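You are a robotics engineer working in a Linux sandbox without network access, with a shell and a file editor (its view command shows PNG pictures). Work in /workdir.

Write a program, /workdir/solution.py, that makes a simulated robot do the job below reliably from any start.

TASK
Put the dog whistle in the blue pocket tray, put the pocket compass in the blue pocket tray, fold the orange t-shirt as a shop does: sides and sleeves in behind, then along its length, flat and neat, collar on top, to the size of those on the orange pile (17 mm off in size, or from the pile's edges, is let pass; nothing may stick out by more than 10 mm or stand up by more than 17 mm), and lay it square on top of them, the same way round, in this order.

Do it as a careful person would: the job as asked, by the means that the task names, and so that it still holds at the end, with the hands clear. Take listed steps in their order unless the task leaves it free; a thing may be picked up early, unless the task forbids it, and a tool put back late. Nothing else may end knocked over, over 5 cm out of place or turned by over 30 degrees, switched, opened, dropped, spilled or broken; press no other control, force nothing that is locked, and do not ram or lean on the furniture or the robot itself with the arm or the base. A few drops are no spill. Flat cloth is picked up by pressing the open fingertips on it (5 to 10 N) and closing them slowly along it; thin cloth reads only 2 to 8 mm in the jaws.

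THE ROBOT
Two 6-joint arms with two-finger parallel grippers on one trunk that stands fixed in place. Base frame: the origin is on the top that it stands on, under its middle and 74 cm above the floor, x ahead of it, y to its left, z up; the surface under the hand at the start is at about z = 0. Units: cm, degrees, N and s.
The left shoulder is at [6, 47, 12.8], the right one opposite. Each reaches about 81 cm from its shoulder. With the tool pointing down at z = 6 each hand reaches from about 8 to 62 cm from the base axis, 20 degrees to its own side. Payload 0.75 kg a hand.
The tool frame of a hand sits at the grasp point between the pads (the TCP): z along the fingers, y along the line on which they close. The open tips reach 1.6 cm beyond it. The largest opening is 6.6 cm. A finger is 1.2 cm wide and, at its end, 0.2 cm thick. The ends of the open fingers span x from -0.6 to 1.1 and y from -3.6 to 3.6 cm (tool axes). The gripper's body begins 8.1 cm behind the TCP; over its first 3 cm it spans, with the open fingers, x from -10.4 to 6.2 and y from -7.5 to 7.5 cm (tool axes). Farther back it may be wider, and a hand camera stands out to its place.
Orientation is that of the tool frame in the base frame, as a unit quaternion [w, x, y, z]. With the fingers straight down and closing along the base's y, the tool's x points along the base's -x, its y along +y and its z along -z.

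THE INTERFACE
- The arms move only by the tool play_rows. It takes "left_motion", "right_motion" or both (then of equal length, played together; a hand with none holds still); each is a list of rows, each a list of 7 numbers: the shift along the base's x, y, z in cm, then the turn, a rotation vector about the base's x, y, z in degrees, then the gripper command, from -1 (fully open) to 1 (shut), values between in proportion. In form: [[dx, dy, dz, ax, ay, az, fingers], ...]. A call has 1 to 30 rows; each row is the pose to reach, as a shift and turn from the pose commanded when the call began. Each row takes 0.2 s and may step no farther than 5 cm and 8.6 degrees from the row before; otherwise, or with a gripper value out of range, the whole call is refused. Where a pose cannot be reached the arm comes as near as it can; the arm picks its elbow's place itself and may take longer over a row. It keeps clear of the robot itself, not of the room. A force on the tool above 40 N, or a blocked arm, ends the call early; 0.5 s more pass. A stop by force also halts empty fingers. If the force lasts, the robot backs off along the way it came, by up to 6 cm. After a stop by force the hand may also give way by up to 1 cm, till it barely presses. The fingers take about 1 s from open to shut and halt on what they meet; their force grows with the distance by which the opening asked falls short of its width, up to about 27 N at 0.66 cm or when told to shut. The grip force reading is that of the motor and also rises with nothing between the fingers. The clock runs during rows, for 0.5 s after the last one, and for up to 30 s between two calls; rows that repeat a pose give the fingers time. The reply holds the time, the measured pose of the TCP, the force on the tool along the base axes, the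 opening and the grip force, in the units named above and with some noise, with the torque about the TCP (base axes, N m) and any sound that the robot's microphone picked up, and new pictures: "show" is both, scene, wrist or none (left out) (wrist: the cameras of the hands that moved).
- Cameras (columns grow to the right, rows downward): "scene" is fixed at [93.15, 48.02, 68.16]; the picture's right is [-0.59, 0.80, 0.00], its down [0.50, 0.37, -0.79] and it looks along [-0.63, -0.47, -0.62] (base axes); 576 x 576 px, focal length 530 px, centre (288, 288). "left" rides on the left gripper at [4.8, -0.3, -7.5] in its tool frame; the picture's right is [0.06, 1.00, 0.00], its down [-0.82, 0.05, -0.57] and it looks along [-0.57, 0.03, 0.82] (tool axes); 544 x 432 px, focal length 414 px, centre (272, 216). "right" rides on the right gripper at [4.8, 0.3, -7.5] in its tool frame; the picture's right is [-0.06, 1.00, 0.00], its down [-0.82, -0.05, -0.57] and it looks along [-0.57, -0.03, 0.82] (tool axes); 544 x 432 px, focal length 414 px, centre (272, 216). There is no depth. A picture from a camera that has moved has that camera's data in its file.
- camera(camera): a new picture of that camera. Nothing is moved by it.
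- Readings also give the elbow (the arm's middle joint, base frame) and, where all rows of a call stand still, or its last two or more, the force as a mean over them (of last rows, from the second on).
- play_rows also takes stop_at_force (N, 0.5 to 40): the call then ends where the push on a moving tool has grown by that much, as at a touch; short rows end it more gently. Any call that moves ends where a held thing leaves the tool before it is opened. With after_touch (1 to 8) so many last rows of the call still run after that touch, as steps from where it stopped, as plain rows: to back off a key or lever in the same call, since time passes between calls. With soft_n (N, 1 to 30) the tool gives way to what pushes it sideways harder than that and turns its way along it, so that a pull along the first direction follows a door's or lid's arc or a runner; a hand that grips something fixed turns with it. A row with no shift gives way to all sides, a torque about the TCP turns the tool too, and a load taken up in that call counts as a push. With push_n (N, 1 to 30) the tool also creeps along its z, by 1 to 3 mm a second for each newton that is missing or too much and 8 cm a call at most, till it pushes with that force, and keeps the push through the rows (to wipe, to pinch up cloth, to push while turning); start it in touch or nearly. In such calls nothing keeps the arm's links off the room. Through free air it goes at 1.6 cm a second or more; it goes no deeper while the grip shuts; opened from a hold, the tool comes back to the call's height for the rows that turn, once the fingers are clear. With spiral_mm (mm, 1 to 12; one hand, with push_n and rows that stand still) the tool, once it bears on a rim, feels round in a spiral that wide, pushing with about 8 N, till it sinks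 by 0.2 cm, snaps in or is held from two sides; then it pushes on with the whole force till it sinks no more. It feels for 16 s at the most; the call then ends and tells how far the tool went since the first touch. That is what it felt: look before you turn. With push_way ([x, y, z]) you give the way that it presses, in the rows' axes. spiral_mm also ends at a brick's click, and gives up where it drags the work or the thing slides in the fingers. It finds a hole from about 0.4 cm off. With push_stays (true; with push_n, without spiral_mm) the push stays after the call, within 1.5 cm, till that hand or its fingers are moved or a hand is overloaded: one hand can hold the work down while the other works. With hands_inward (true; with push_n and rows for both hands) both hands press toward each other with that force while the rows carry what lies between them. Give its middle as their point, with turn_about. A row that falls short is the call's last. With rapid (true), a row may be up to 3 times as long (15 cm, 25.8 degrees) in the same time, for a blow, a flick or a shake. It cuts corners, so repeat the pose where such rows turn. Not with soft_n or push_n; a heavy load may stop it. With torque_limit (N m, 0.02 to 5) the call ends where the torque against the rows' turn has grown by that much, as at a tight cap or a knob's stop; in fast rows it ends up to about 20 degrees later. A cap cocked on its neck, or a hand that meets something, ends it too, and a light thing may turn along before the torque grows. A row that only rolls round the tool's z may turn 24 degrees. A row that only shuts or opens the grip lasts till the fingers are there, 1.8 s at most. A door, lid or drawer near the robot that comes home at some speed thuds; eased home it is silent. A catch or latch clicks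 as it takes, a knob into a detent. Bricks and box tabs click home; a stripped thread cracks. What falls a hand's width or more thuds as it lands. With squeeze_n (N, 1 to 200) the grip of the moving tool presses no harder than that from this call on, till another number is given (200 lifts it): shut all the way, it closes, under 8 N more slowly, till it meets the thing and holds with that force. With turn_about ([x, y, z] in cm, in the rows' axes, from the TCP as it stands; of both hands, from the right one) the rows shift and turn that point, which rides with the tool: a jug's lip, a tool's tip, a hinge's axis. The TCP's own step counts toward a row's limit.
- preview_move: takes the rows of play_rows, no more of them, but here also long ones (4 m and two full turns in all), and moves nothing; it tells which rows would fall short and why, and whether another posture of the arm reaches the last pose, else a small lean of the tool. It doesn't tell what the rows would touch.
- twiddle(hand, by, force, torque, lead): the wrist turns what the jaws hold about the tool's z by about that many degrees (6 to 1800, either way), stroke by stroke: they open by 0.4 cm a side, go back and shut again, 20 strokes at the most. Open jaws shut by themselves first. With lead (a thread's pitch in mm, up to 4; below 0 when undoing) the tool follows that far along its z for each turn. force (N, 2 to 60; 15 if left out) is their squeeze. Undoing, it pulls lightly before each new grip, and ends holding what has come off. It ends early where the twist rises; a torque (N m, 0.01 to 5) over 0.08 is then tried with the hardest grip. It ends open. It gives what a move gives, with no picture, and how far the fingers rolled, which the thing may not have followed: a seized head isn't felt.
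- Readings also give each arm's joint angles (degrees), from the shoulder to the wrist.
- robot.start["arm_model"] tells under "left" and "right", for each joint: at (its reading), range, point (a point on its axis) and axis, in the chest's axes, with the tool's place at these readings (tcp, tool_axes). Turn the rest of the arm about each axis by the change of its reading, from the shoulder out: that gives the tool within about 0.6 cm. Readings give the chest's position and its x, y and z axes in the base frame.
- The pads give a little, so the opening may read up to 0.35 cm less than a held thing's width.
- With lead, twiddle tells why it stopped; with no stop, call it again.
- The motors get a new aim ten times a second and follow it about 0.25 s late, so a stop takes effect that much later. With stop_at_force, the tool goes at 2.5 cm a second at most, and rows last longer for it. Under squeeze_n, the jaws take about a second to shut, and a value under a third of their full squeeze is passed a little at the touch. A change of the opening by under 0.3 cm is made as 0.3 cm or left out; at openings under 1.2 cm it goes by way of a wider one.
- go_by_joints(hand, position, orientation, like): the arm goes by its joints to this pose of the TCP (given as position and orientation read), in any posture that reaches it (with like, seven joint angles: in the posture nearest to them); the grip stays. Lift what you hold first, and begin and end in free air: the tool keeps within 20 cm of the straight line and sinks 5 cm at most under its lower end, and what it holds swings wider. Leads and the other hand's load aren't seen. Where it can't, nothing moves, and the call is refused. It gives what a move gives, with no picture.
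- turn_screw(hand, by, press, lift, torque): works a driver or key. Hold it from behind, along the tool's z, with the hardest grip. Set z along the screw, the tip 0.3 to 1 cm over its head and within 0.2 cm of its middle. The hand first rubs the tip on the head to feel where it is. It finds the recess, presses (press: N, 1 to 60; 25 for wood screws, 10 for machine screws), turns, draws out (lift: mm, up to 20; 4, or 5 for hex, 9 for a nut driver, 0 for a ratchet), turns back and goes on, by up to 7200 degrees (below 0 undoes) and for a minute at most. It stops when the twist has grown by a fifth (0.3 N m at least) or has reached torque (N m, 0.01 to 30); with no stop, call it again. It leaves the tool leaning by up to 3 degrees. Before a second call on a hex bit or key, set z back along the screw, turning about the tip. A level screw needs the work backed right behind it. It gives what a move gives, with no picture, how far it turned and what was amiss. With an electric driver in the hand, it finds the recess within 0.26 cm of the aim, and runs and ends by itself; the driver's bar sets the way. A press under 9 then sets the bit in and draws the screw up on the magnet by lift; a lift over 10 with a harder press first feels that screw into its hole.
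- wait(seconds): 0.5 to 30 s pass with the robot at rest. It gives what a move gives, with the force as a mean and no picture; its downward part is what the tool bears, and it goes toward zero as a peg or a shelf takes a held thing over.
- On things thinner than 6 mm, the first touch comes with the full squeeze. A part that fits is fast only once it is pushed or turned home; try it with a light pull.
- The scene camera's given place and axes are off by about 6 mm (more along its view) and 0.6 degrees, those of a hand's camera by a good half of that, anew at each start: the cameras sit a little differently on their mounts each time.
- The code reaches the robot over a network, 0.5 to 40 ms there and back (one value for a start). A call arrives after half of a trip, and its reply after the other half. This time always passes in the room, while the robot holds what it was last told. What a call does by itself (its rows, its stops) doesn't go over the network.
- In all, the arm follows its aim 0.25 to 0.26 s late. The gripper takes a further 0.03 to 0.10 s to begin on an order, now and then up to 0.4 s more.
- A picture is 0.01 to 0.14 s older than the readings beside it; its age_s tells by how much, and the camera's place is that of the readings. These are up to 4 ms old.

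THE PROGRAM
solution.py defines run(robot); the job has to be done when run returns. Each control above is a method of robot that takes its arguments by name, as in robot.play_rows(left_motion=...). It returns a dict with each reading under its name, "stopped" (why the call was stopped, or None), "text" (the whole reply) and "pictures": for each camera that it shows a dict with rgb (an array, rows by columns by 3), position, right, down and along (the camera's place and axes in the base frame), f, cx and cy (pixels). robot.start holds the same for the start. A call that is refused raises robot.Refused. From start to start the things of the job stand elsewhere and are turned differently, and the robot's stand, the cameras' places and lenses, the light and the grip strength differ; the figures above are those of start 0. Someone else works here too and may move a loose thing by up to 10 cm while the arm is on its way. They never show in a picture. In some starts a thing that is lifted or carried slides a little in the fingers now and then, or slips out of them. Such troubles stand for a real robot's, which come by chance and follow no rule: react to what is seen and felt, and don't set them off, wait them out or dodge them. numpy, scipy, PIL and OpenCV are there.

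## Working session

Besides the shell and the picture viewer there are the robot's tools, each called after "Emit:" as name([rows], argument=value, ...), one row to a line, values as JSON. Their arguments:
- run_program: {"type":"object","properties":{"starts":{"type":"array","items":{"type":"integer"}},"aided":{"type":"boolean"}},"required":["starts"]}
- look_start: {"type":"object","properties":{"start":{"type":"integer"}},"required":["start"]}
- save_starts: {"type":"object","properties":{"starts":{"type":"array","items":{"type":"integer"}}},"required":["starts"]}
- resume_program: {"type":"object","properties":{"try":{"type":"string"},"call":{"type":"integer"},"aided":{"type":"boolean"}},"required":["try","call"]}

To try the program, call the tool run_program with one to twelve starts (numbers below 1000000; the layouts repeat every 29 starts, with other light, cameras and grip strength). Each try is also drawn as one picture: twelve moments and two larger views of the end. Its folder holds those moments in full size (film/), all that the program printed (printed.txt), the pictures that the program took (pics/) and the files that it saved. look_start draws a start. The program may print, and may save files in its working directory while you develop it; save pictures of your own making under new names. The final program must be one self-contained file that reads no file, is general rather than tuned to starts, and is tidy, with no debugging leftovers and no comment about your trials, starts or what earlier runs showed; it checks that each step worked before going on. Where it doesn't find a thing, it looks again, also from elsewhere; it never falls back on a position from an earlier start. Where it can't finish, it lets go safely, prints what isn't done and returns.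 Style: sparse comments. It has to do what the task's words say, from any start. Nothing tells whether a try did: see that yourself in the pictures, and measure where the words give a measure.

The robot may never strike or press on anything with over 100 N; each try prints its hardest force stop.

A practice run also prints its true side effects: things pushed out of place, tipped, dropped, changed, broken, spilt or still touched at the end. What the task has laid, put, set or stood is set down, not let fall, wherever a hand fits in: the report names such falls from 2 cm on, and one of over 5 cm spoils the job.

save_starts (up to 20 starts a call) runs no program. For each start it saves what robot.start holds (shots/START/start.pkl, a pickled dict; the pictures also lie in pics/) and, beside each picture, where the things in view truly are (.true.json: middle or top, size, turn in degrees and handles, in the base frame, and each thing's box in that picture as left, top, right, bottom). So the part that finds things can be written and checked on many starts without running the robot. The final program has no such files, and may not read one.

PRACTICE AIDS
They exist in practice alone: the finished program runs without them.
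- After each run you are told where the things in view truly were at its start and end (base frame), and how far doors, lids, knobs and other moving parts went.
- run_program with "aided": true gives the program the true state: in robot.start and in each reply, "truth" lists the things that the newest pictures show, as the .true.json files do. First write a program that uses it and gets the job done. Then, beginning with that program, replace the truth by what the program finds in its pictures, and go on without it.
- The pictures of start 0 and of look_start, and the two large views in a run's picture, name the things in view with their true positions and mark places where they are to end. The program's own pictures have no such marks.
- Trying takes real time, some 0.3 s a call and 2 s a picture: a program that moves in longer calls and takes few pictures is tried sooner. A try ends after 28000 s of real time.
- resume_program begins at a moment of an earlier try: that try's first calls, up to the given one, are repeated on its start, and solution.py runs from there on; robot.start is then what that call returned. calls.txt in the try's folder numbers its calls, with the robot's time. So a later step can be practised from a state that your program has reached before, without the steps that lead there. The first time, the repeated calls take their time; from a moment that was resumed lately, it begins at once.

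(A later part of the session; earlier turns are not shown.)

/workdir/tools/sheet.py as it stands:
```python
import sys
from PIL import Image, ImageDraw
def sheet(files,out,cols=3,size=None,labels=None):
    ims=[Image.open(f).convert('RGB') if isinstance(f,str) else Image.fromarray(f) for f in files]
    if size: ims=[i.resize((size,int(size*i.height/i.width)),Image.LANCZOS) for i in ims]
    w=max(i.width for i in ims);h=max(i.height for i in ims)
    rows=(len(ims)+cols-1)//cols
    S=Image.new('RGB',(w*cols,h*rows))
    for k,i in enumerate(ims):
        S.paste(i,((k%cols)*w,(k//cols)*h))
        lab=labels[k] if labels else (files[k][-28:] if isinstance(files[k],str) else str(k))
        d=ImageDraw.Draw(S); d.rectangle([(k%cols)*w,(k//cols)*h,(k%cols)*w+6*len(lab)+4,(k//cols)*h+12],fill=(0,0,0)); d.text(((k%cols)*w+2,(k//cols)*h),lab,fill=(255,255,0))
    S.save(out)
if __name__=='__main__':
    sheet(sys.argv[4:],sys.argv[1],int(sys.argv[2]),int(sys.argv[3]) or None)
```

```bash
cd /workdir; cat dev/cloth.py
```

```text
TIPS = 1.6


@dataclass(frozen=True)
class Grip:
    """A pinch at the cloth's edge: one fingertip stands on the table, the other `depth` inside the edge."""
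    edge: np.ndarray
    inward: np.ndarray
    depth: float = 2.5
    skew: float = 60.0

    def gap(self):
        return self.depth + 1.0

    def spot(self):
        return self.edge + (self.depth - self.gap() / 2) * self.inward

    def held(self, pose):
        """Where the piece of cloth lay that ends up at the fingertips."""
        closing = left_of(along(pose.yaw))
        return self.spot() + self.gap() / 2 * closing * np.sign(closing @ self.inward)


def tips_of(pose):
    return pose.p + TIPS * pose.axes()[:, 2]


def pinch_choices(hand, grip, then):
    """Poses with both fingertips on the table, with their costs; the hand can also turn on by `then` degrees."""
    spot, b, found = grip.spot(), bearing(hand, grip.spot()), []
    for skew in np.arange(-grip.skew, grip.skew + 1, 10):
        for flip in (90, 270):
            yaw = b + wrap(heading(grip.inward) + flip + skew - b)
            for lean in range(-30, 49, 6):
                pose = Pose(at(spot, 0), yaw, lean * along(yaw), grip.gap())
                pose = pose.to(at(spot, 0.01 * abs(lean)) - TIPS * pose.axes()[:, 2])
                if strain(hand, pose) <= 2:
                    cost = max(0, strain(hand, pose)) + (skew / 25) ** 2 + (lean / 25) ** 2 + 0.005 * abs(yaw - b)
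                    found.append((cost + 0.2 * max(0, abs(yaw + then - b) - 130), pose))
    return sorted(found, key=lambda f: f[0])[:40]


def pinch_poses(grips, then=0.0):
    """The best poses for one or two grips, or None where they can't be taken."""
    for choice in sorted(product(*(pinch_choices(h, g, then) for h, g in grips.items())), key=lambda c: sum(f[0] for f in c)):
        poses = {h: f[1] for h, f in zip(grips, choice)}
        if len(poses) == 1 or min(room(poses), room({h: above(h, q, 9) for h, q in poses.items()})) > 2:
            return poses
    return None


def above(hand, pose, height):
    return eased(hand, pose.up(height))


def pinch(arms, poses):
    """Presses the open fingertips on the cloth and closes them."""
    if poses is None:
        raise Mishap("the cloth is out of reach")
    idle = [h for h in HANDS if h not in poses and arms.aim[h].gap > 0]
    arms.go(raised(arms, [*poses, *idle], 14), parked(*idle, *(h for h in poses if len(poses) > 1 and arms.aim[h].p[2] > 33)) or {},
            {h: above(h, q, 9) for h, q in poses.items()}, {**{h: q.up(2.8) for h, q in poses.items()}, "pace": 3.5})
    arms.settle(poses, 0.35, (1, 1, 0))
    arms.move({h: q.up(0.1) for h, q in poses.items()}, {**poses, "rows": 3}, {h: q.but(gap=0) for h, q in poses.items()},
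              push_n=6, push_way=[0, 0, -1])
    check_hold(arms, poses)


def check_hold(arms, hands):
    if min(arms.gap(h) for h in hands) < 0.05:
        raise Mishap("a hand has no cloth in it")


def tipped(hand, tips, yaw, lean=(0.0, 0.0), gap=0.0):
    """The pose that has the fingertips at a point; the hand leans away from the trunk, and as far as it must to reach."""
    lean = vec(*lean)
    for post, clear in ((vec(0, 0), 16.5), (SHOULDER[hand][:2], 20.5)):
        toward = unit(post - tips[:2])
        lean = lean + toward * max(0, 5 * (clear - norm(post - tips[:2])) - lean @ toward)
    pose = Pose(tips + TIPS * UP, yaw, lean, gap)
    pose = eased(hand, pose.to(tips - TIPS * pose.axes()[:, 2]))
    return pose.to(tips - TIPS * pose.axes()[:, 2])


def guided(arms, tracks, turn=0.0, leans=None):
    """Legs that take the fingertips along their tracks while the hands turn and change over to the given leans."""
    legs, count = [], len(next(iter(tracks.values())))
    for i in range(count):
        t = (i + 1) / count
        legs.append({h: tipped(h, track[i], arms.aim[h].yaw + t * turn, (1 - t) * arms.aim[h].lean + t * vec(*(leans or {}).get(h, (0, 0))))
                     for h, track in tracks.items()})
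    return legs


def abreast(middles, across, span):
    """Tracks for both hands, `span` apart on either side of a middle track."""
    across = np.broadcast_to(across, (len(middles), 2))
    return {h: [p + at(side * span / 2 * a, 0) for p, a in zip(middles, across)] for h, side in zip(HANDS, (1, -1))}


def let_go(arms, ways, stroke=2.5):
    """Opens each hand a little while it strokes on along its way, and lifts it."""
    def leg(on, up, gap):
        return {h: tipped(h, tips_of(arms.aim[h]) + at(on * way, up), arms.aim[h].yaw, arms.aim[h].lean, gap) for h, way in ways.items()}
    arms.move(leg(0.2 * stroke, 0, 1.8), {**leg(stroke, 0.6, 2.0), "rows": 2}, leg(stroke, 9, 2.0))


def hoist(arms, middle, across, span, lean=0.0):
    """Lifts the cloth between the hands till it hangs below `middle`, with the line between them along `across`."""
    left, right = (tips_of(arms.aim[h]) for h in HANDS)
    start, turn = (left + right) / 2, wrap(heading(across) - heading(left - right))
    steps = np.linspace(0, 1, 6)[1:]
    middles = [at(start + t * (middle - start), start[2] + t ** 0.7 * (middle - start)[2]) for t in steps]
    widths = [(1 - t) * norm(left - right) / span + t for t in steps]
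    tracks = abreast(middles, [w * along(heading(left - right) + t * turn) for t, w in zip(steps, widths)], span)
    arms.move(*guided(arms, tracks, turn, {"left": -lean * across, "right": lean * across}), pace=4.4)
    check_hold(arms, HANDS)


ARC = ((1, 1), (0.83, 0.9), (0.64, 0.75), (0.42, 0.55), (0.22, 0.35), (0.08, 0.16), (0, 0))


def sweep(end, way, height, travel):
    """Points of a track that comes down to `end` from `height` above it and `travel` before it."""
    return [end + at(-back * travel * way, up * height) for back, up in ARC]


def give_up_hold(arms):
    """Lowers whatever is held to the table's middle and lets it go."""
    held = [h for h in HANDS if arms.aim[h].gap == 0 and arms.gap(h) > 0.05 and arms.aim[h].p[2] > 6]
    for h in HANDS:
        if h not in held:
            arms.move({h: arms.aim[h].but(gap=4)}, {h: raised(arms, [h], 14)[h].but(gap=4)})
            arms.go(parked(h))
    if held:
        tips = {h: tips_of(arms.aim[h]) for h in held}
        shift = vec(28, 10) - np.mean(list(tips.values()), 0)[:2]
        arms.move(*[{h: tipped(h, at(p[:2] + shift, z or p[2]), arms.aim[h].yaw, arms.aim[h].lean) for h, p in tips.items()} for z in (None, 2.5)])
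        let_go(arms, {h: vec(0, 0) for h in held})


@dataclass(frozen=True)
class Site:
    pile: Box
    front: float
    right: float


def free_side(pile, tray):
    """The least y at which cloth lies clear of the pile and the tray."""
    return max(box.point(*(box.size / 2 * (a, b)))[1] for box in (pile, tray) for a in (-1, 1) for b in (-1, 1))


def look_over(arms, site, centre, distance=64):
    """The loose shirt, seen from above and again wherever a finger or the picture's edge cuts it off."""
    shots = []
    for hand in ("left", "right", "left"):
        hand = hand if centre[1] < 20 else "left"
        arms.go(raised(arms, HANDS, 12), {**parked(other(hand)), hand: view_pose(hand, centre, distance, arms.aim[hand])})
        shots.append(arms.look(hand))
        sheet = Sheet(shots, site.pile)
        if sheet.area > 100 and sheet.cut < 1.5:
            break
        centre = np.median(sheet.gaps, 0) if sheet.area > 100 else vec(32, 30 - 20 * len(shots))
        distance = 50
    if sheet.area < 100:
        raise Unfinished("the t-shirt is not to be seen")
    return sheet


def lay_crosswise(arms, site, span):
    """Hangs the shirt up between the hands and lays it down trailing, toward the trunk."""
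    track = sweep(vec(19, max(site.right + 4, -13) + span / 2, 1), vec(-1, 0), 35, 37)
    hoist(arms, track[0], vec(0, 1), span)
    arms.move(*guided(arms, abreast(track[1:], vec(0, 1), span)), pace=4.4)
    check_hold(arms, HANDS)
    let_go(arms, {"left": vec(0, 1), "right": vec(0, -1)})


def shake_out(arms, site, end):
    """Trails the shirt from one end, takes the far tip as well and lays it down stretched between the two."""
    pinch(arms, pinch_poses({"left": Grip(*end[:2], 3.2)}))
    goal = vec(min(34, site.front - 20), 52, 2.5)
    track = sweep(goal, vec(0, 1), 51, 56)
    start = tips_of(arms.aim["left"])
    arms.move(*guided(arms, {"left": [at(0.7 * start + 0.3 * track[0], 30), *track]}), pace=4.4)
    tag('bundle')
    bundle = Sheet([survey(arms, "right", vec(goal[0], 14), 56)], site.pile)
    check_hold(arms, ["left"])
    tips = bundle.corners() if bundle.area > 50 else []
    if not tips:
        raise Mishap("the far tip is not to be seen")
    tip, inward, _ = max(tips, key=lambda c: norm(c[0] - goal[:2]))
    pinch(arms, pinch_poses({"right": Grip(tip, inward, 2.8)}))
    lay_crosswise(arms, site, min(45, norm(tip - goal[:2]) + 4))


def cuff_of(sheet, lie, side, within=8):
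    across, down = lie.axes() * [[side], [1]]
    return sheet.corner(lie.place(CUFF * (side, 1)), -across, within)


def hem_of(sheet, lie, side, within=6):
    across, down = lie.axes() * [[side], [1]]
    return sheet.corner(lie.place(HEM * (side, 1)), -unit(across + down), within)


def by_hand(corners, depth=2.5):
    """Grips for two corners, the left hand taking the one that lies nearer to it."""
    if any(c is None for c in corners):
        return None
    corners = sorted(corners, key=lambda c: norm(c[0] - SHOULDER["left"][:2]) - norm(c[0] - SHOULDER["right"][:2]))
    return {h: Grip(*c[:2], depth) for h, c in zip(HANDS, corners)}


def turn_needed(grips):
    return wrap(90 - heading(grips["left"].edge - grips["right"].edge))


def lay_by_cuffs(arms, site, sheet, lie):
    grips = by_hand([cuff_of(sheet, lie, side, 9) for side in (1, -1)], 2.8)
    poses = grips and norm(grips["left"].edge - grips["right"].edge) > 36 and pinch_poses(grips, turn_needed(grips))
    if poses:
        pinch(arms, poses)
        lay_crosswise(arms, site, 45)
    return bool(poses)


def flat_hem(sheet, lie):
    """Grips for the hem's corners, if the lower body lies flat."""
    grips = by_hand([hem_of(sheet, lie, side, 8) for side in (1, -1)])
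    if grips and matched(lie, sheet, part(vec(0, 43), 20)) > 0.55 and 27 < norm(grips["left"].edge - grips["right"].edge) < 35:
        return grips
    return None


def lay_by_hem(arms, site, grips, variant=0):
    """Lifts the shirt by its hem, swings it out and lays it down on its other face, the hem by the trunk."""
    pinch(arms, pinch_poses(grips, turn_needed(grips)))
    y, span = max(6, site.right + 24), (28.5, 29.5)[variant // 3 % 2]
    x0, x1 = ((38, 50), (44, 56), (57, 57))[variant % 3]
    hoist(arms, vec(x0, y, 47), vec(0, 1), span)
    tag('hang'); arms.look('scene')
    track = [vec(x, y, 47) for x in np.linspace(x0, x1, 4)[1:]] + [vec(x1, y, 43.5)] + sweep(vec(12.5, y, 0.8), vec(-1, 0), 38.5, x1 - 14)
    arms.move(*guided(arms, abreast(track, vec(0, 1), span)), pace=4.8)
    check_hold(arms, HANDS)
    let_go(arms, {"left": unit(vec(-1, 1)), "right": unit(vec(-1, -1))}, 2.0)
```

```bash
cd /workdir; cat dev/fold.py dev/dev.py dev/e12.py
```

```text
def page_turn(start, end, rise=0.7, count=8):
    """A track over a fold line, low enough not to lift what stays on the table."""
    height = rise * norm((end - start)[:2]) / 2 + 0.6
    return [start + (end - start) * (1 - np.cos(a)) / 2 + height * np.sin(a) * UP for a in np.linspace(0, np.pi, count + 1)[1:]]


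def fold_over(arms, poses, ends, way, leans=None):
    pinch(arms, poses)
    legs = guided(arms, {h: page_turn(tips_of(arms.aim[h]), end) for h, end in ends.items()}, leans=leans)
    arms.move(*legs[:5], pace=3.2)
    tag('hang'); arms.look('scene')
    arms.move(*legs[5:], pace=3.2)
    arms.settle(poses, 0.5, (1, 1, 0))
    check_hold(arms, poses)
    let_go(arms, {h: way for h in poses}, 1.5)


def fold_side(arms, sheet, lie, side, half, both=True):
    """Folds one side with its sleeve over the back."""
    cuff, hem = cuff_of(sheet, lie, side, 10), hem_of(sheet, lie, side)
    if cuff is None or hem is None:
        raise Mishap("the side does not lie flat")
    across, down = lie.axes() * [[side], [1]]
    own = HANDS[int(across[1] < 0)]
    grips = {own: Grip(*cuff[:2]), other(own): Grip(*hem[:2])}
    homes = {own: lie.place(CUFF * (side, 1)), other(own): hem[0]}

    def end(name, pose):
        held = grips[name].held(pose) - grips[name].edge + homes[name]
        return at(held - 2 * ((held - lie.top) @ across - half) * across, 1.0)

    poses = both and pinch_poses(grips)
    if poses:
        fold_over(arms, poses, {h: end(h, q) for h, q in poses.items()}, -across)
        return
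    for name in grips:
        poses = pinch_poses({own: grips[name]})
        fold_over(arms, poses, {own: end(name, poses[own])}, -across)
        break


def strip_of(sheet, down):
    """The box round the cloth, with its axis near `down`."""
    box = box_round(GRID[sheet.cells])
    if abs(box.axis @ down) < 0.7:
        box = Box(box.centre, left_of(box.axis), box.size[::-1])
    return replace(box, axis=box.axis * np.sign(box.axis @ down))


def fold_length(arms, sheet, strip, short=1.0):
    """Folds the hem up to the shoulders."""
    down = strip.axis
    corners = [sheet.corner(strip.point(strip.size[0] / 2, side * strip.size[1] / 2), -unit(down + side * left_of(down)), 6) for side in (1, -1)]
    grips = by_hand(corners, 3.0)
    poses = grips and pinch_poses(grips)
    if not poses:
        raise Mishap("the hem is out of reach")
    top = strip.point(-strip.size[0] / 2, 0)
    ends = {}
    for h, grip in grips.items():
        held = grip.held(poses[h])
        ends[h] = at(held + ((top - held) @ down + short + (grip.edge - held) @ down) * down, 1.8)
    fold_over(arms, poses, ends, -down, {"left": 18 * left_of(down), "right": -18 * left_of(down)})


def lay_on_pile(arms, sheet, packet, pile, inset=6.0, depth=3.0):
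    """Takes all layers by the shoulders, and lays the packet over on to the pile."""
    down = packet.axis
    grips, cloth = {}, packet.local(GRID[sheet.cells])
    for h, side in zip(HANDS, (-1, 1)):
        top = cloth[np.abs(cloth[:, 1] - side * inset) < 1, 0].min()
        inward = unit(down - 0.8 * side * left_of(down))
        grips[h] = Grip(packet.point(top + depth, side * inset) - depth / (inward @ down) * inward, inward, depth / (inward @ down), 20)
    across = left_of(pile.axis)
    poses = pinch_poses(grips, wrap(heading(across) - heading(-left_of(down))))
    pinch(arms, poses)
    held = [packet.local(grips[h].held(poses[h])) for h in HANDS]
    ahead, aside = np.mean(held, 0)
    span, hang = norm(held[0] - held[1]) + 0.5, packet.size[0] / 2 - ahead
    track = sweep(at(pile.point(ahead, -aside), 4.2 + 1.2), -pile.axis, hang + 1.5, hang + 2.5)
    start = np.mean([tips_of(arms.aim[h]) for h in HANDS], 0)
    hoist(arms, at(start[:2] + 0.8 * hang * down, hang + 7), -left_of(down), span, 22)
    hoist(arms, track[0], across, span, 22)
    tag('hang'); arms.look('scene')
    leans = {"left": -22 * across + 20 * pile.axis, "right": 22 * across + 20 * pile.axis}
    arms.move(*guided(arms, abreast(track[1:], across, span), leans=leans), pace=3.2)
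    arms.settle(HANDS, 0.5, (1, 1, 0))
    check_hold(arms, HANDS)
    let_go(arms, {h: -pile.axis for h in HANDS}, 3.5)

import os, time, pickle, re, traceback
LOG = open("log.txt", "w") if os.path.exists("printed.txt") else None
START = int(re.findall(r"start(\d+)", os.getcwd())[-1]) if "start" in os.getcwd() else -1
T0 = time.time()


def log(*a):
    print(*a, file=LOG, flush=True)


np.set_printoptions(precision=1, suppress=True)
_move, _settle, _look = Arms.move, Arms.settle, Arms.look
NSHOT = [0]
TAG = [""]


def tag(t):
    TAG[0] = t
    log("==", t)


def state(A, hands, what):
    L = A.last
    log(f" t={L['clock']} r={time.time()-T0:.0f} {what} " + " | ".join(
        f"{h[0]} p={A.read(h).p} e={A.read(h).p - A.aim[h].p} tr={A.trim[h]} F={vec(*L[h + '_force']).round()} w={A.gap(h)}" for h in hands))
    if L["stopped"]: log("   STOP", L["stopped"][:200])
    for l in L["text"].split("\n"):
        if "out of reach" in l or "sound" in l: log("   ", l[:220])


def move(self, *legs, **options):
    try:
        _move(self, *legs, **options)
    finally:
        state(self, [h for h in HANDS if any(h in l for l in legs)], "push" if "push_n" in options else "move")


def settle(self, hands, *a, **k):
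    t = self.last["clock"]
    _settle(self, hands, *a, **k)
    if self.last["clock"] != t: state(self, hands, "settle")


class Spy:
    def __init__(self, robot):
        self._r = robot

    def __getattr__(self, k):
        return getattr(self._r, k)

    def camera(self, camera):
        self.reply = self._r.camera(camera=camera)
        return self.reply


def look(self, name):
    shot = _look(self, name)
    r = {**self.last, **self.robot.reply}
    self.truth = r.get("truth")
    pickle.dump(dict(cam=name, state={k: v for k, v in r.items() if k not in ("pictures", "arm_model", "truth")}, pic=r["pictures"][name],
                     truth=self.truth, tag=TAG[0], errors=self.cal.errors), open(f"shot{NSHOT[0]:03d}.pkl", "wb"))
    pickle.dump({k: getattr(self, k) for k in ("way", "trim", "sent")} | dict(errors=self.cal.errors, aim={h: vars(q) for h, q in self.aim.items()}), open(f"arms{NSHOT[0]:03d}.pkl", "wb"))
    log(f"   shot {NSHOT[0]} {name} {TAG[0]} t={r['clock']}")
    NSHOT[0] += 1
    return shot


Arms.move, Arms.settle, Arms.look = move, settle, look


def true_shirt(A, cam="scene"):
    A.look(cam)
    t = [t for t in A.truth if t["name"] == "orange t-shirt"][0]
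    log("   shirt", {k: t[k] for k in ("own_corners", "neck", "lies_open", "top_z")})
    return np.array(t["own_corners"]), np.array(t["neck"]), np.array(t["centre"])


def truth(A, name):
    return [t for t in A.robot.start.get("truth", []) if t["name"] == name]


def resumed(robot, folder, n):
    A = Arms.__new__(Arms)
    d = pickle.load(open(f"/workdir/runs/{folder}/arms{n:03d}.pkl", "rb"))
    A.robot, A.last, A.settled, A.cal = Spy(robot), robot.start, True, Calibration()
    A.cal.errors, A.way, A.trim, A.sent = d["errors"], d["way"], d["trim"], d["sent"]
    A.aim = {h: Pose(**q) for h, q in d["aim"].items()}
    A.look("scene")
    T = [t for t in A.truth if t["name"].startswith("folded")]
    T.sort(key=lambda t: -t["centre"][2])
    return A, Box(vec(*T[0]["centre"][:2]), along(T[0]["yaw"] - 90), vec(22.9, 18.9))


def run(robot):
    try:
        trial(robot)
    except Exception:
        log(traceback.format_exc())
        print("EXC", traceback.format_exc().splitlines()[-1][:100])



def see(A, site, name, centre, distance=64):
    tag(name)
    sheet = look_over(A, site, centre, distance)
    true_shirt(A)
    return sheet


def flatten(A, site, centre):
    rng, cuffs = np.random.default_rng(1), 0
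    for attempt in range(4):
        sheet = see(A, site, f'flat{attempt}', centre, 64 if attempt else 46)
        lie = best_lie(sheet)
        log('* area', round(sheet.area), 'cut', round(sheet.cut), 'ink', round(sheet.ink), 'lie', lie.top, round(lie.turn), 'match', round(matched(lie, sheet), 2), 't', A.last['clock'])
        centre = vec(32, 12)
        try:
            hem = attempt and flat_hem(sheet, lie)
            if hem and abs(wrap(lie.turn)) < 60:
                log('* hem lay', START % 6)
                lay_by_hem(A, site, hem, START % 6)
                return
            if cuffs < 2 and not hem and sheet.ink < 10 and matched(lie, sheet) > 0.33 and lay_by_cuffs(A, site, sheet, lie):
                log('* cuffs')
                cuffs += 1
                continue
            cuffs = 0
            ends = sheet.lobes()[:1] if attempt == 0 else [c for c in (cuff_of(sheet, lie, s) for s in (1, -1)) if c is not None and matched(lie, sheet) > 0.33]
            ends = [e for e in ends if pinch_poses({'left': Grip(*e[:2])})] or [e for e in sheet.corners() if pinch_poses({'left': Grip(*e[:2])})]
            end = min(ends, key=lambda e: e[0][1]) if hem or sheet.ink >= 10 else ends[rng.integers(len(ends))]
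            log('* shake', end[0])
            shake_out(A, site, end)
        except Mishap as e:
            log('* MISHAP', e)
            give_up_hold(A)
    raise Unfinished('not flat')


def folding(A, site, pile):
    sheet = see(A, site, 'spread', vec(33, 8))
    lie = best_lie(sheet)
    log('* spread', round(sheet.area), 'ink', round(sheet.ink), 'lie', lie.top, round(lie.turn), 'match', round(matched(lie, sheet), 2))
    if abs(wrap(lie.turn - 180)) > 25:
        return
    for n, side in enumerate((-1, 1)):
        fold_side(A, sheet, lie, side, 9.3)
        sheet = see(A, site, f'side{n}', vec(33, 8))
    strip = strip_of(sheet, lie.axes()[1])
    log('* strip', strip, sheet.area)
    fold_length(A, sheet, strip)
    sheet = see(A, site, 'packet', strip.point(-10, 0), 46)
    packet = strip_of(sheet, strip.axis)
    log('* packet', packet, sheet.area)
    lay_on_pile(A, sheet, packet, pile)
    tag('piled')
    A.go(raised(A, HANDS, 16), parked(*HANDS))
    survey(A, 'right', pile.centre, 45)
    true_shirt(A)


def trial(robot):
    A = Arms(Spy(robot))
    tag('cal')
    shots = first_look(A)
    log('errors', A.cal.errors, np.round([A.cal.tip_doubt(h) for h in HANDS], 2))
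    table = Table(shots)
    pile = find_pile(shots, table)
    pile = replace(pile, axis=pile.axis * np.sign(pile.axis[0]))
    tag('stow')
    tray = stow(A, shots, table)
    site = Site(pile, table.edge, free_side(pile, tray))
    log('*', site)
    flatten(A, site, middle(Sheet([s for s in shots if s.cam.p[2] > 35], pile).cells))
    folding(A, site, pile)
```

```bash
cd /workdir; cat dev/shirt.py dev/see.py; cat tools/states.py tools/lib.py tools/shots.py
```

```text
# Half the flat shirt as (across, down from the collar's tips), from the neck round to the middle of the hem.
HALF = np.array([(0, 1.3), (3, 1.0), (5.4, 0), (14, 4.9), (25.2, 12.5), (19.5, 20.4), (16, 19.1), (15.75, 43), (0, 43)])
CUFF, HEM = HALF[4], HALF[7]


def resampled(polygon, step=0.5):
    """Evenly spaced points on a closed line, with their outward normals and the corner each lies past."""
    ring = np.vstack([polygon, polygon[:1]])
    run = np.r_[0, np.cumsum(np.linalg.norm(np.diff(ring, axis=0), axis=1))]
    at_run = np.arange(0, run[-1], step)
    points = np.stack([np.interp(at_run, run, ring[:, k]) for k in range(2)], 1)
    way = np.roll(points, -2, 0) - np.roll(points, 2, 0)
    way *= np.sign(cv2.contourArea(np.float32(points), True)) / (np.linalg.norm(way, axis=1, keepdims=True) + 1e-9)
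    return points, way[:, ::-1] * (1, -1), np.searchsorted(run, at_run, "right") - 1


PATTERN, PATTERN_NORMALS, _ = resampled(np.vstack([HALF, HALF[-2:0:-1] * (-1, 1)]))


class Sheet:
    """The loose shirt as it lies: its cells, and the points and normals of its outline where that is in view."""

    def __init__(self, shots, pile, z=0.4):
        points, normals, ink = [np.zeros((0, 2))], [np.zeros((0, 2))], [0]
        votes = seen = 0
        for shot in shots:
            cloth, hidden = shot.cloth(), shot.hidden()
            votes, seen = votes + shot.cam.plan(cloth & ~hidden, z), seen + shot.cam.plan(~hidden, z)
            printed = shot.cam.plan(shot.printed() & grown(cloth, -4) & ~hidden, z) > 0.5
            ink.append((printed & (pile.outside(GRID) > 5)).sum() * CELL ** 2)
            for ring in cv2.findContours(cloth.astype(np.uint8), cv2.RETR_EXTERNAL, cv2.CHAIN_APPROX_NONE)[0]:
                if len(ring) > 40:
                    ring = ring[:, 0]
                    p, n, source = resampled(shot.cam.ground(ndimage.gaussian_filter1d(ring.astype(float), 1.5, 0, mode="wrap"), z))
                    keep = ~grown(hidden, 3)[ring[source, 1], ring[source, 0]] & (pile.outside(p) > 2.5) & (np.abs(p - (30, 0)) < 70).all(1)
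                    points.append(p[keep])
                    normals.append(n[keep])
        self.points, self.normals, self.ink = np.vstack(points), np.vstack(normals), max(ink)
        found = pieces((votes > 0.55 * np.maximum(seen, 1)) & (pile.outside(GRID) > 2.5), 300)
        self.cells = sum(found, np.zeros(GRID.shape[:2], bool))
        self.gaps = np.vstack([GRID[grown(self.cells, 3) & (seen < 0.5)], vec(-99, 0)])
        self.cut = len(self.gaps) * CELL / 3
        self.area = self.cells.sum() * CELL ** 2

    def outline(self, scale):
        """Points round the cloth, with the arms that reach `scale` cm along the outline from each and its normals."""
        ring = max(cv2.findContours(self.cells.T.astype(np.uint8), cv2.RETR_EXTERNAL, cv2.CHAIN_APPROX_NONE)[0], key=len)
        points, normals, _ = resampled(CORNER + CELL * ndimage.gaussian_filter1d(ring[:, 0].astype(float), 1.5, 0, mode="wrap"))
        return points, [np.roll(points, k * int(2 * scale), 0) - points for k in (1, -1)], normals

    def corners(self):
        """The outline's corners, each as its tip, the way into the cloth and its angle."""
        points, (a, b), normals = self.outline(3.5)
        opening = np.degrees(np.arccos(np.clip((a * b).sum(1) / (np.linalg.norm(a, axis=1) * np.linalg.norm(b, axis=1) + 1e-9), -1, 1)))
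        opening[((a + b) * normals).sum(1) > 0] = 180
        sharp = np.flatnonzero((opening == ndimage.minimum_filter1d(opening, 11, mode="wrap")) & (opening < 130))
        return [(points[k], unit(a[k] + b[k]), opening[k]) for k in sharp if np.linalg.norm(self.gaps - points[k], axis=1).min() > 1.5]

    def corner(self, near, inward, within):
        """The corner that best fits a place and a way into the cloth, if there is one."""
        fitting = [c for c in self.corners() if norm(c[0] - near) < within and c[1] @ inward > 0.3]
        return min(fitting, key=lambda c: norm(c[0] - near) / within + c[2] / 120 - c[1] @ inward, default=None)

    def lobes(self):
        """What sticks out between two notches of the outline, the narrowest first: its tip and the way into it."""
        points, (a, b), normals = self.outline(2)
        hollow = ((a + b) * normals).sum(1)
        notches = np.flatnonzero((hollow == ndimage.maximum_filter1d(hollow, 9, mode="wrap")) & (hollow > 0.85))
        found = []
        for first, last in zip(notches, np.roll(notches, -1)):
            arc = np.roll(points, -first, 0)[:(last - first - 1) % len(points) + 2]
            height = np.abs((arc - arc[0]) @ left_of(unit(arc[-1] - arc[0])))
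            if height.max() > 1.5:
                tip = arc[height.argmax()]
                found.append((len(arc), tip, unit((arc[0] + arc[-1]) / 2 - tip)))
        return [f[1:] for f in sorted(found, key=lambda f: f[0])]


@dataclass(frozen=True)
class Lie:
    """Where the flat pattern lies: the middle between the collar's tips, and the heading down the shirt."""
    top: np.ndarray
    turn: float

    def axes(self):
        return np.array([along(self.turn - 90), along(self.turn)])

    def place(self, uv):
        return self.top + np.asarray(uv) @ self.axes()

    def local(self, points):
        return (points - self.top) @ self.axes().T

    def paired(self, sheet, within, pattern=(PATTERN, PATTERN_NORMALS)):
        tree = cKDTree(np.c_[self.local(sheet.points), 1.5 * within * sheet.normals @ self.axes().T])
        distance, index = tree.query(np.c_[pattern[0], 1.5 * within * pattern[1]])
        return distance < within + 0.2, index

    def refined(self, sheet, pattern=(PATTERN, PATTERN_NORMALS)):
        lie = self
        for within in (2.5, 2.0, 1.5, 1.0, 1.0, 0.7):
            hit, index = lie.paired(sheet, within, pattern)
            arm, normal = pattern[0][hit] @ lie.axes(), pattern[1][hit] @ lie.axes()
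            slope = np.c_[normal, np.radians(arm[:, 0] * normal[:, 1] - arm[:, 1] * normal[:, 0])]
            off = ((sheet.points[index[hit]] - lie.top - arm) * normal).sum(1)
            step = np.linalg.solve(slope.T @ slope + 0.5 * np.eye(3), slope.T @ off)
            lie = Lie(lie.top + step[:2], lie.turn + step[2])
        return lie


def best_lie(sheet):
    """The place of the flat pattern that explains most of the outline."""
    guesses = []
    for turn in range(0, 360, 5):
        axes = Lie(vec(0, 0), turn).axes()
        i, j = np.nonzero(sheet.normals[::2] @ (PATTERN_NORMALS[::2] @ axes).T > 0.96)
        votes = blur(np.histogram2d(*(sheet.points[::2][i] - PATTERN[::2][j] @ axes).T, 160, [(-50, 110), (-60, 100)])[0], 0.8)
        guesses.append((votes.max(), turn, np.unravel_index(votes.argmax(), votes.shape) + vec(-49.5, -59.5)))
    lies = [Lie(top, turn).refined(sheet) for _, turn, top in sorted(guesses, key=lambda g: -g[0])[:14]]
    return max(lies, key=lambda lie: matched(lie, sheet))


def part(near, radius):
    keep = np.linalg.norm(PATTERN - near, axis=1) < radius
    return PATTERN[keep], PATTERN_NORMALS[keep]


def matched(lie, sheet, pattern=(PATTERN, PATTERN_NORMALS), within=0.8):
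    """The share of the pattern's outline that is found in the pictures."""
    return float(lie.paired(sheet, within, pattern)[0].mean())


def find_pile(shots, table):
    """The pile's outline, its axis pointing from the collars to the fold, and its height."""
    views = [s for s in shots if s.cam.p[2] > 35 and s.name != "scene"]
    boxes = [(box_round(GRID[p]), p) for p in pieces(orange_cells(views, 3.0), 3000)]
    boxes = [(p.sum() * CELL ** 2 / b.size.prod(), b) for b, p in boxes if table.holds(b.centre)]
    if not boxes or max(b[0] for b in boxes) < 0.8:
        raise Unfinished("the pile of folded shirts is not to be seen")
    return max(boxes, key=lambda b: b[0])[1]


def pieces(mask, least=1):
    labels, count = ndimage.label(mask)
    sizes = np.bincount(labels.ravel(), minlength=count + 1)
    return [labels == i for i in np.argsort(-sizes) if i and sizes[i] >= least]


def filled(mask):
    hull = np.zeros(mask.shape, np.uint8)
    cv2.fillConvexPoly(hull, cv2.convexHull(cv2.findNonZero(mask.astype(np.uint8))), 1)
    return hull > 0


def footprint(shot, mask, height):
    """The table cells under an upright thing of this height with this silhouette."""
    return (shot.cam.plan(mask, 0.1 * height) > 0.5) & (shot.cam.plan(mask, 0.9 * height) > 0.5)


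@dataclass(frozen=True)
class Box:
    centre: np.ndarray
    axis: np.ndarray
    size: np.ndarray

    def local(self, points):
        return (points - self.centre) @ np.array([self.axis, left_of(self.axis)]).T

    def point(self, ahead, aside):
        return self.centre + ahead * self.axis + aside * left_of(self.axis)

    def outside(self, points):
        return (np.abs(self.local(points)) - self.size / 2).max(-1)


def box_round(points):
    centre, size, turn = cv2.minAreaRect(np.float32(points))
    return Box(vec(*centre), along(turn + 90 * (size[1] > size[0])), vec(max(size), min(size)))


def sightings(shot, kind):
    """Footprints of all that is wholly in view and looks like a thing of this kind."""
    if kind == "whistle":
        mask, height, areas = shot.dark() & (np.abs(shot.tint).max(-1) < 0.3), 1.8, (2.5, 13)
    elif kind == "compass":
        mask, height, areas = grown(grown(shot.brass() | ((shot.grey > 0.2) & grown(shot.brass(), 12)), 2), -2), 1.8, (11, 27)
    else:
        mask, height, areas = grown(grown(shot.blue(), 4), -4), 2.8, (110, 210)
    hidden, cloth, found = shot.hidden(), grown(shot.orange(), 4), []
    for piece in pieces(mask, 25)[:12]:
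        if (piece & hidden).sum() > 0.012 * piece.sum() or (kind != "tray" and (piece & cloth).sum() > 0.2 * piece.sum()):
            continue
        cells = footprint(shot, piece if kind == "whistle" else filled(piece), height)
        if areas[0] < cells.sum() * CELL ** 2 < areas[1] and box_round(GRID[cells]).size[0] < 2.2 * areas[1] ** 0.5:
            found.append(cells)
    return found


def middle(cells):
    return GRID[cells].mean(0)


def agreed(shots, kind, table):
    """The sighting that most others agree with."""
    found = [c for s in shots for c in sightings(s, kind) if table.holds(middle(c))]
    if not found:
        return None
    spots = np.array([middle(c) for c in found])
    return found[int(np.argmax([np.exp(-np.linalg.norm(spots - p, axis=1) / 2).sum() for p in spots]))]


class Table:
    def __init__(self, shots):
        bare = sum(s.cam.plan(grown(s.bare(), 3)) for s in shots)
        other = sum(s.cam.plan(~(grown(s.bare(), 6) | s.hidden() | s.orange() | s.blue())) for s in shots)
        score = np.cumsum((bare - other)[:, np.abs(GRID[0, :, 1]) < 45].sum(1))
        self.edge = GRID[int(score.argmax()), 0, 0]

    def holds(self, p):
        return -6 < p[0] < self.edge and abs(p[1]) < 70 and norm(p) > 7


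def orange_cells(shots, z):
    seen = sum(s.cam.plan(~s.hidden(), z) for s in shots)
    return sum(s.cam.plan(s.cloth() & ~s.hidden(), z) for s in shots) > 0.6 * np.maximum(seen, 1)

"""states.py OUT COLS RUN STARTS TAGREGEX [px x0 x1 y0 y1]: one merged top-down view per tagged look"""
exec(open('/workdir/tools/lib.py').read())
out,cols,run,starts,tag=sys.argv[1:6];px,x0,x1,y0,y1=[float(a) for a in sys.argv[6:]] or (3.6,0,62,-22,44)
ims=[];labs=[]
for r in run.split('+'):
  for d in dirs(r,starts):
    S=load(d);group=[]
    for i,s in enumerate(S):
        if not re.search(tag,s['tag']): continue
        if s['cam']!='scene': group.append((i,s))
        if group and (s['cam']=='scene' or i+1==len(S) or S[i+1]['tag']!=s['tag']):
            P=None
            for j,g in group[::-1]:
                sh=shot_of(g);Q=Plan(sh,(x0,x1),(y0,y1),px)
                if P is None: P=Q;continue
                sh.rgb=np.repeat(255*np.uint8(~grown(sh.hidden(),4))[...,None],3,2);M=Plan(sh,(x0,x1),(y0,y1),px).im[...,0]>200
                P.im[M]=Q.im[M]
            P.marks(s['truth']);ims.append(P.im);labs.append(f"{d.split('/')[-1].replace('_start','/')} #{group[0][0]} {s['tag']}");group=[]
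contact(ims,out,int(cols),None,labs)
"""exec this to get all pieces plus helpers for saved shots"""
import sys,glob,pickle,re,os,time
sys.path.insert(0,'/workdir/tools')
for _n in 'core cal arms see things shirt cloth fold'.split():
    if os.path.exists(f'/workdir/dev/{_n}.py'): exec(open(f'/workdir/dev/{_n}.py').read())
from shots import load,dirs
from sheet import sheet as contact
np.set_printoptions(precision=1,suppress=True,linewidth=170)
log=print
def shot_of(s,errors=None):
    t=Shot(s['cam'],{**s['state'],'pictures':{s['cam']:s['pic']}});C=Calibration();C.errors=s['errors'] if errors is None else errors
    t.cam=C.camera(t);t.tag=s['tag'];t.truth=s['truth'];return t
def true_pile(s):
    T=[t for t in s['truth'] if t['name'].startswith('folded')]
    return Box(vec(*T[0]['centre'][:2]),along(T[0]['yaw']-90),vec(22.9,18.9)) if T else Box(vec(0,-90),vec(1,0),vec(1,1))
class Plan:
    def __init__(s,shot,x=(0,64),y=(-16,48),px=6,z=.4):
        s.x,s.y,s.px=x,y,px
        G=np.stack(np.meshgrid(np.arange(x[1],x[0],-1/px),np.arange(y[1],y[0],-1/px),indexing='ij'),-1)
        u=np.clip(shot.cam.pixel(G,z),-9,9999).astype(np.float32);s.im=cv2.remap(shot.rgb,u[...,0],u[...,1],cv2.INTER_CUBIC)
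    def uv(s,p): return int(round((s.y[1]-p[1])*s.px)),int(round((s.x[1]-p[0])*s.px))
    def dots(s,P,c=(0,0,255),r=0):
        for p in P: cv2.circle(s.im,s.uv(p),r,c,-1)
    def line(s,P,c=(0,0,255)): cv2.polylines(s.im,[np.array([s.uv(p) for p in P])],True,c)
    def text(s,t,p,c=(0,0,255)): cv2.putText(s.im,t,tuple(np.add(s.uv(p),(-7,4))),0,.4,c)
    def marks(s,truth):
        for t in truth or []:
            if t['name']=='orange t-shirt' and 'own_corners' in t:
                for n,p in zip(('H0','H1','S2','S3','N'),t['own_corners']+[t['neck']]): s.text(n,p)
"""shots.py OUT COLS SIZE RUN STARTS(comma|all) CAMS(comma|hand) TAGREGEX [idx...]  contact sheet of tagged shots"""
import sys,glob,pickle,re,numpy as np,cv2
sys.path.insert(0,'/workdir/tools')
from sheet import sheet
def load(d): return [pickle.load(open(f,'rb')) for f in sorted(glob.glob(d+'/shot[0-9]*.pkl'))]
def dirs(run,starts='all'):
    ds=sorted(glob.glob(f'/workdir/runs/{run}_*'),key=lambda s:int(re.search(r'start(\d+)',s).group(1)))
    if starts!='all': ds=[d for s in starts.split(',') for d in ds if re.search(r'start(\d+)',d).group(1)==s]
    return ds
def proj(c,P):
    q=np.array(P,float)-c['position']; z=q@c['along']
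    return np.array([c['cx']+c['f']*(q@c['right'])/z,c['cy']+c['f']*(q@c['down'])/z]).T
if __name__=='__main__':
    out,cols,size,run,starts,cams,tag=sys.argv[1:8]; idx=[int(a) for a in sys.argv[8:]]
    cams=('left','right') if cams=='hand' else cams.split(',')
    ims=[];labs=[]
    for d in dirs(run,starts):
        S=[(i,s) for i,s in enumerate(load(d)) if s['cam'] in cams and re.search(tag,s['tag'])]
        for i,s in ([S[j] for j in idx if -len(S)<=j<len(S)] if idx else S):
            im=np.ascontiguousarray(s['pic']['rgb']).copy()
            for t in s['truth'] or []:
                if t['name']=='orange t-shirt':
                    for n,p in zip(('H0','H1','S2','S3','N'),t['own_corners']+[t['neck']]):
                        u=proj(s['pic'],p); cv2.putText(im,n,tuple(np.clip(u,-999,999).astype(int)+[-8,5]),0,.45,(0,0,255))
            ims.append(im);labs.append(f"{d.split('_',1)[1]} #{i} {s['cam']} {s['tag']}")
    sheet(ims,out,int(cols),int(size) or None,labs)
```

```bash
cd /workdir; for k in 0 5 6 9 10 11 16 21 22 25 26; do echo "--- $k"; grep '^\*\|STOP\|MISHAP' runs/014_start$k/log.txt | cut -c1-170 | grep -v Site; done; OMP_NUM_THREADS=1 python tools/states.py view/a.png 4 014 0,5,6,9,11,16,21,22,25,26 'spread' 2>&1 | tail -3
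```

```text
--- 0
* area 347 cut 0 ink 0 lie [30.9 25.9] 354 match 0.21 t 109.2
* shake [52.7 29.2]
* area 985 cut 0 ink 0 lie [3.4 0.1] 19 match 0.44 t 148.4
* hem lay 0
* spread 1357 ink 0 lie [51.7  7.8] 180 match 0.7
* strip Box(centre=array([29.7,  6.3]), axis=array([-1. , -0.1]), size=array([42.9, 15. ])) 517.0
--- 5
* area 357 cut 0 ink 0 lie [28.9 33.4] 333 match 0.21 t 102.7
* shake [50.3 28.3]
* area 958 cut 0 ink 0 lie [40.2 28.2] 226 match 0.51 t 141.8
* cuffs
* area 1072 cut 0 ink 0 lie [ 5.  11.9] 2 match 0.57 t 162.4
* hem lay 5
* spread 1373 ink 0 lie [52.6 13.8] 183 match 0.82
* strip Box(centre=array([28.7, 12.8]), axis=array([-1. , -0.1]), size=array([44.2, 17.5])) 707.0
--- 6
* area 360 cut 0 ink 0 lie [29.6 36.1] 329 match 0.21 t 111.1
* shake [50.7 29.6]
* area 838 cut 0 ink 0 lie [35.5 22.3] 218 match 0.35 t 150.6
* cuffs
* area 1075 cut 0 ink 0 lie [ 5.5 11.4] 360 match 0.56 t 171.7
* hem lay 0
* spread 1353 ink 0 lie [52.6 12.1] 183 match 0.6
--- 9
* area 344 cut 0 ink 0 lie [18.7 34. ] 329 match 0.21 t 110.3
* shake [40.1 27.6]
* area 917 cut 0 ink 0 lie [39.3 24.4] 222 match 0.53 t 148.0
* cuffs
* area 1046 cut 0 ink 0 lie [ 4.2 10.4] 2 match 0.59 t 168.9
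* hem lay 3
* spread 1348 ink 0 lie [52.1 10.1] 182 match 0.62
--- 10
   STOP stopped in row 7 (right hand): the held thing left the tool; the commanded pose is now the measured one
--- 11
* area 361 cut 0 ink 0 lie [24.4 22.6] 354 match 0.21 t 105.0
* shake [46.4 25.2]
* area 927 cut 0 ink 0 lie [39.6 27.1] 224 match 0.5 t 142.0
* cuffs
* area 1073 cut 0 ink 0 lie [ 5.5 12.3] 2 match 0.58 t 162.2
* hem lay 5
* spread 1297 ink 0 lie [53.4 10.4] 183 match 0.65
* strip Box(centre=array([30.4,  9.5]), axis=array([-1. , -0.2]), size=array([41.7, 16.3])) 620.1875
* packet Box(centre=array([44.1, 12. ]), axis=array([-1. , -0.2]), size=array([21.7, 16.7])) 314.8125
--- 16
* area 347 cut 0 ink 0 lie [31.2 30.4] 351 match 0.21 t 107.8
* shake [53.2 32.3]
* area 610 cut 0 ink 5 lie [26.8 19. ] 231 match 0.25 t 148.9
* shake [15.4 14.3]
* area 746 cut 0 ink 2 lie [ 8.  30.9] 300 match 0.41 t 187.2
* hem lay 4
* spread 1238 ink 0 lie [54.2  7.3] 178 match 0.48
* strip Box(centre=array([28.1,  6.9]), axis=array([-1., -0.]), size=array([42.1, 17.2])) 569.3125
--- 21
* area 349 cut 0 ink 0 lie [24.6 29.1] 349 match 0.22 t 108.3
* shake [46.7 30.6]
* area 864 cut 0 ink 0 lie [39.4 25.3] 228 match 0.46 t 147.3
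* cuffs
* area 1069 cut 0 ink 0 lie [4.8 8.9] 2 match 0.58 t 170.3
* hem lay 3
* spread 1210 ink 0 lie [54.   8.2] 181 match 0.49
--- 22
* area 341 cut 0 ink 0 lie [25.3 22. ] 344 match 0.21 t 109.6
* shake [47.6 21.7]
* area 1069 cut 0 ink 0 lie [2.1 7.1] 7 match 0.52 t 150.8
* hem lay 4
* spread 1334 ink 0 lie [52.1 11.6] 186 match 0.65
--- 25
* area 344 cut 0 ink 0 lie [19.9 30.5] 338 match 0.22 t 111.1
* shake [42.1 27.7]
* area 1049 cut 0 ink 0 lie [ 6.9 10.6] 1 match 0.58 t 149.1
* hem lay 1
* spread 1334 ink 0 lie [54.1  9.7] 182 match 0.7
* strip Box(centre=array([30.5,  8.5]), axis=array([-1. , -0.1]), size=array([42.2, 16.9])) 648.0625
* packet Box(centre=array([44.5,  9.2]), axis=array([-1. , -0.2]), size=array([22.1, 18.2])) 342.375
--- 26
   STOP stopped in row 1 (right hand): the force on the tool passed its limit at 40 N (the readings are from after the stop); the commanded pose is now the measured one
* area 346 cut 0 ink 0 lie [25.3 34.5] 352 match 0.21 t 128.1
* shake [47.3 37.2]
* area 1315 cut 0 ink 6 lie [ 5.9 12.1] 0 match 0.7 t 170.9
* hem lay 2
* spread 1373 ink 0 lie [52.9 13.7] 185 match 0.75
```

View /workdir/view/a.png

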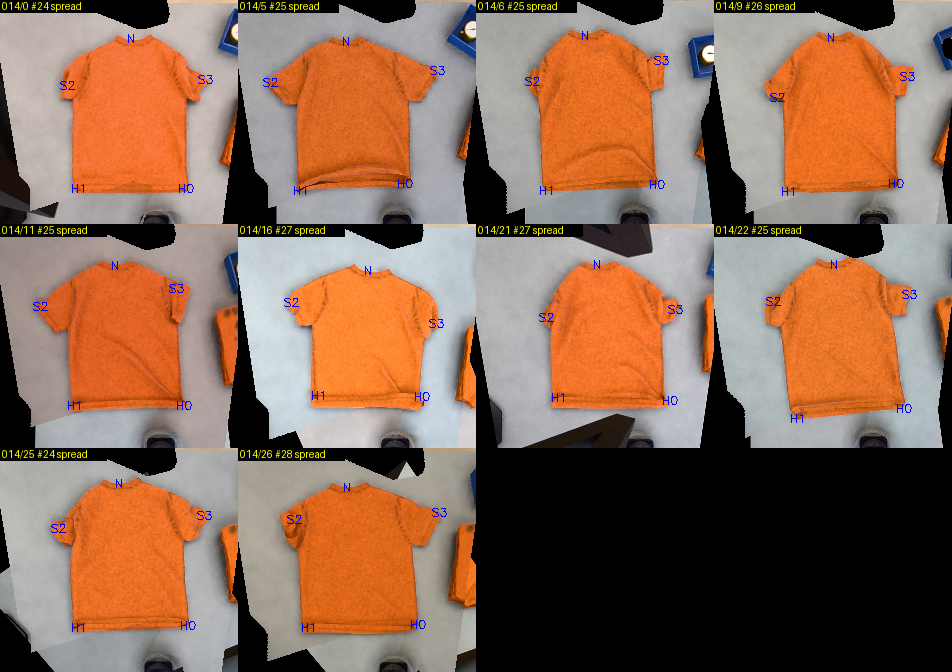

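```bash
cd /workdir; OMP_NUM_THREADS=1 python tools/states.py view/a.png 5 014 0,5,11,16,25,6,9,22 'side|packet|piled' 4.4 0 62 -16 36 2>&1 | tail -3
```

```text
(no output)
```

View /workdir/view/a.png

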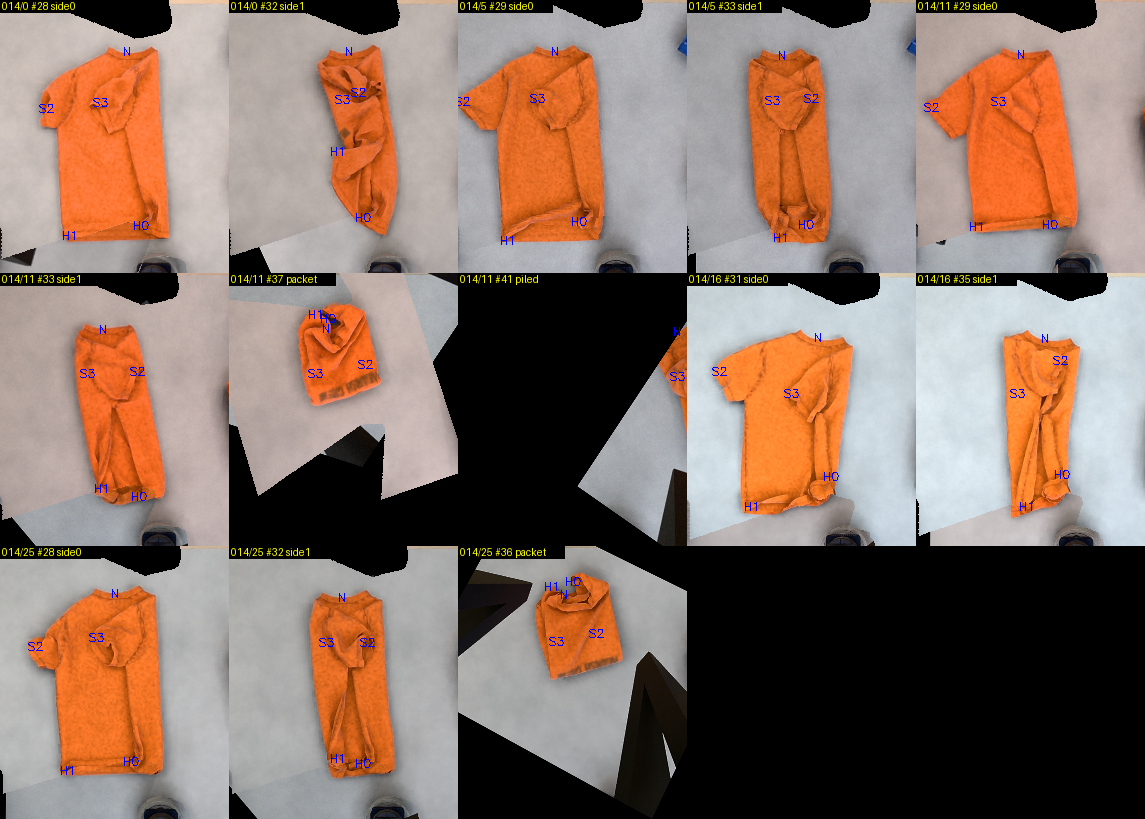

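```bash
cd /workdir
OMP_NUM_THREADS=1 python tools/states.py view/a.png 4 014 5,25 'side|packet|spread' 8 5 60 -10 28 2>&1 | tail -3; OMP_NUM_THREADS=1 python tools/shots.py view/b.png 4 400 014 5,11 scene hang
```

```text
(no output)
```

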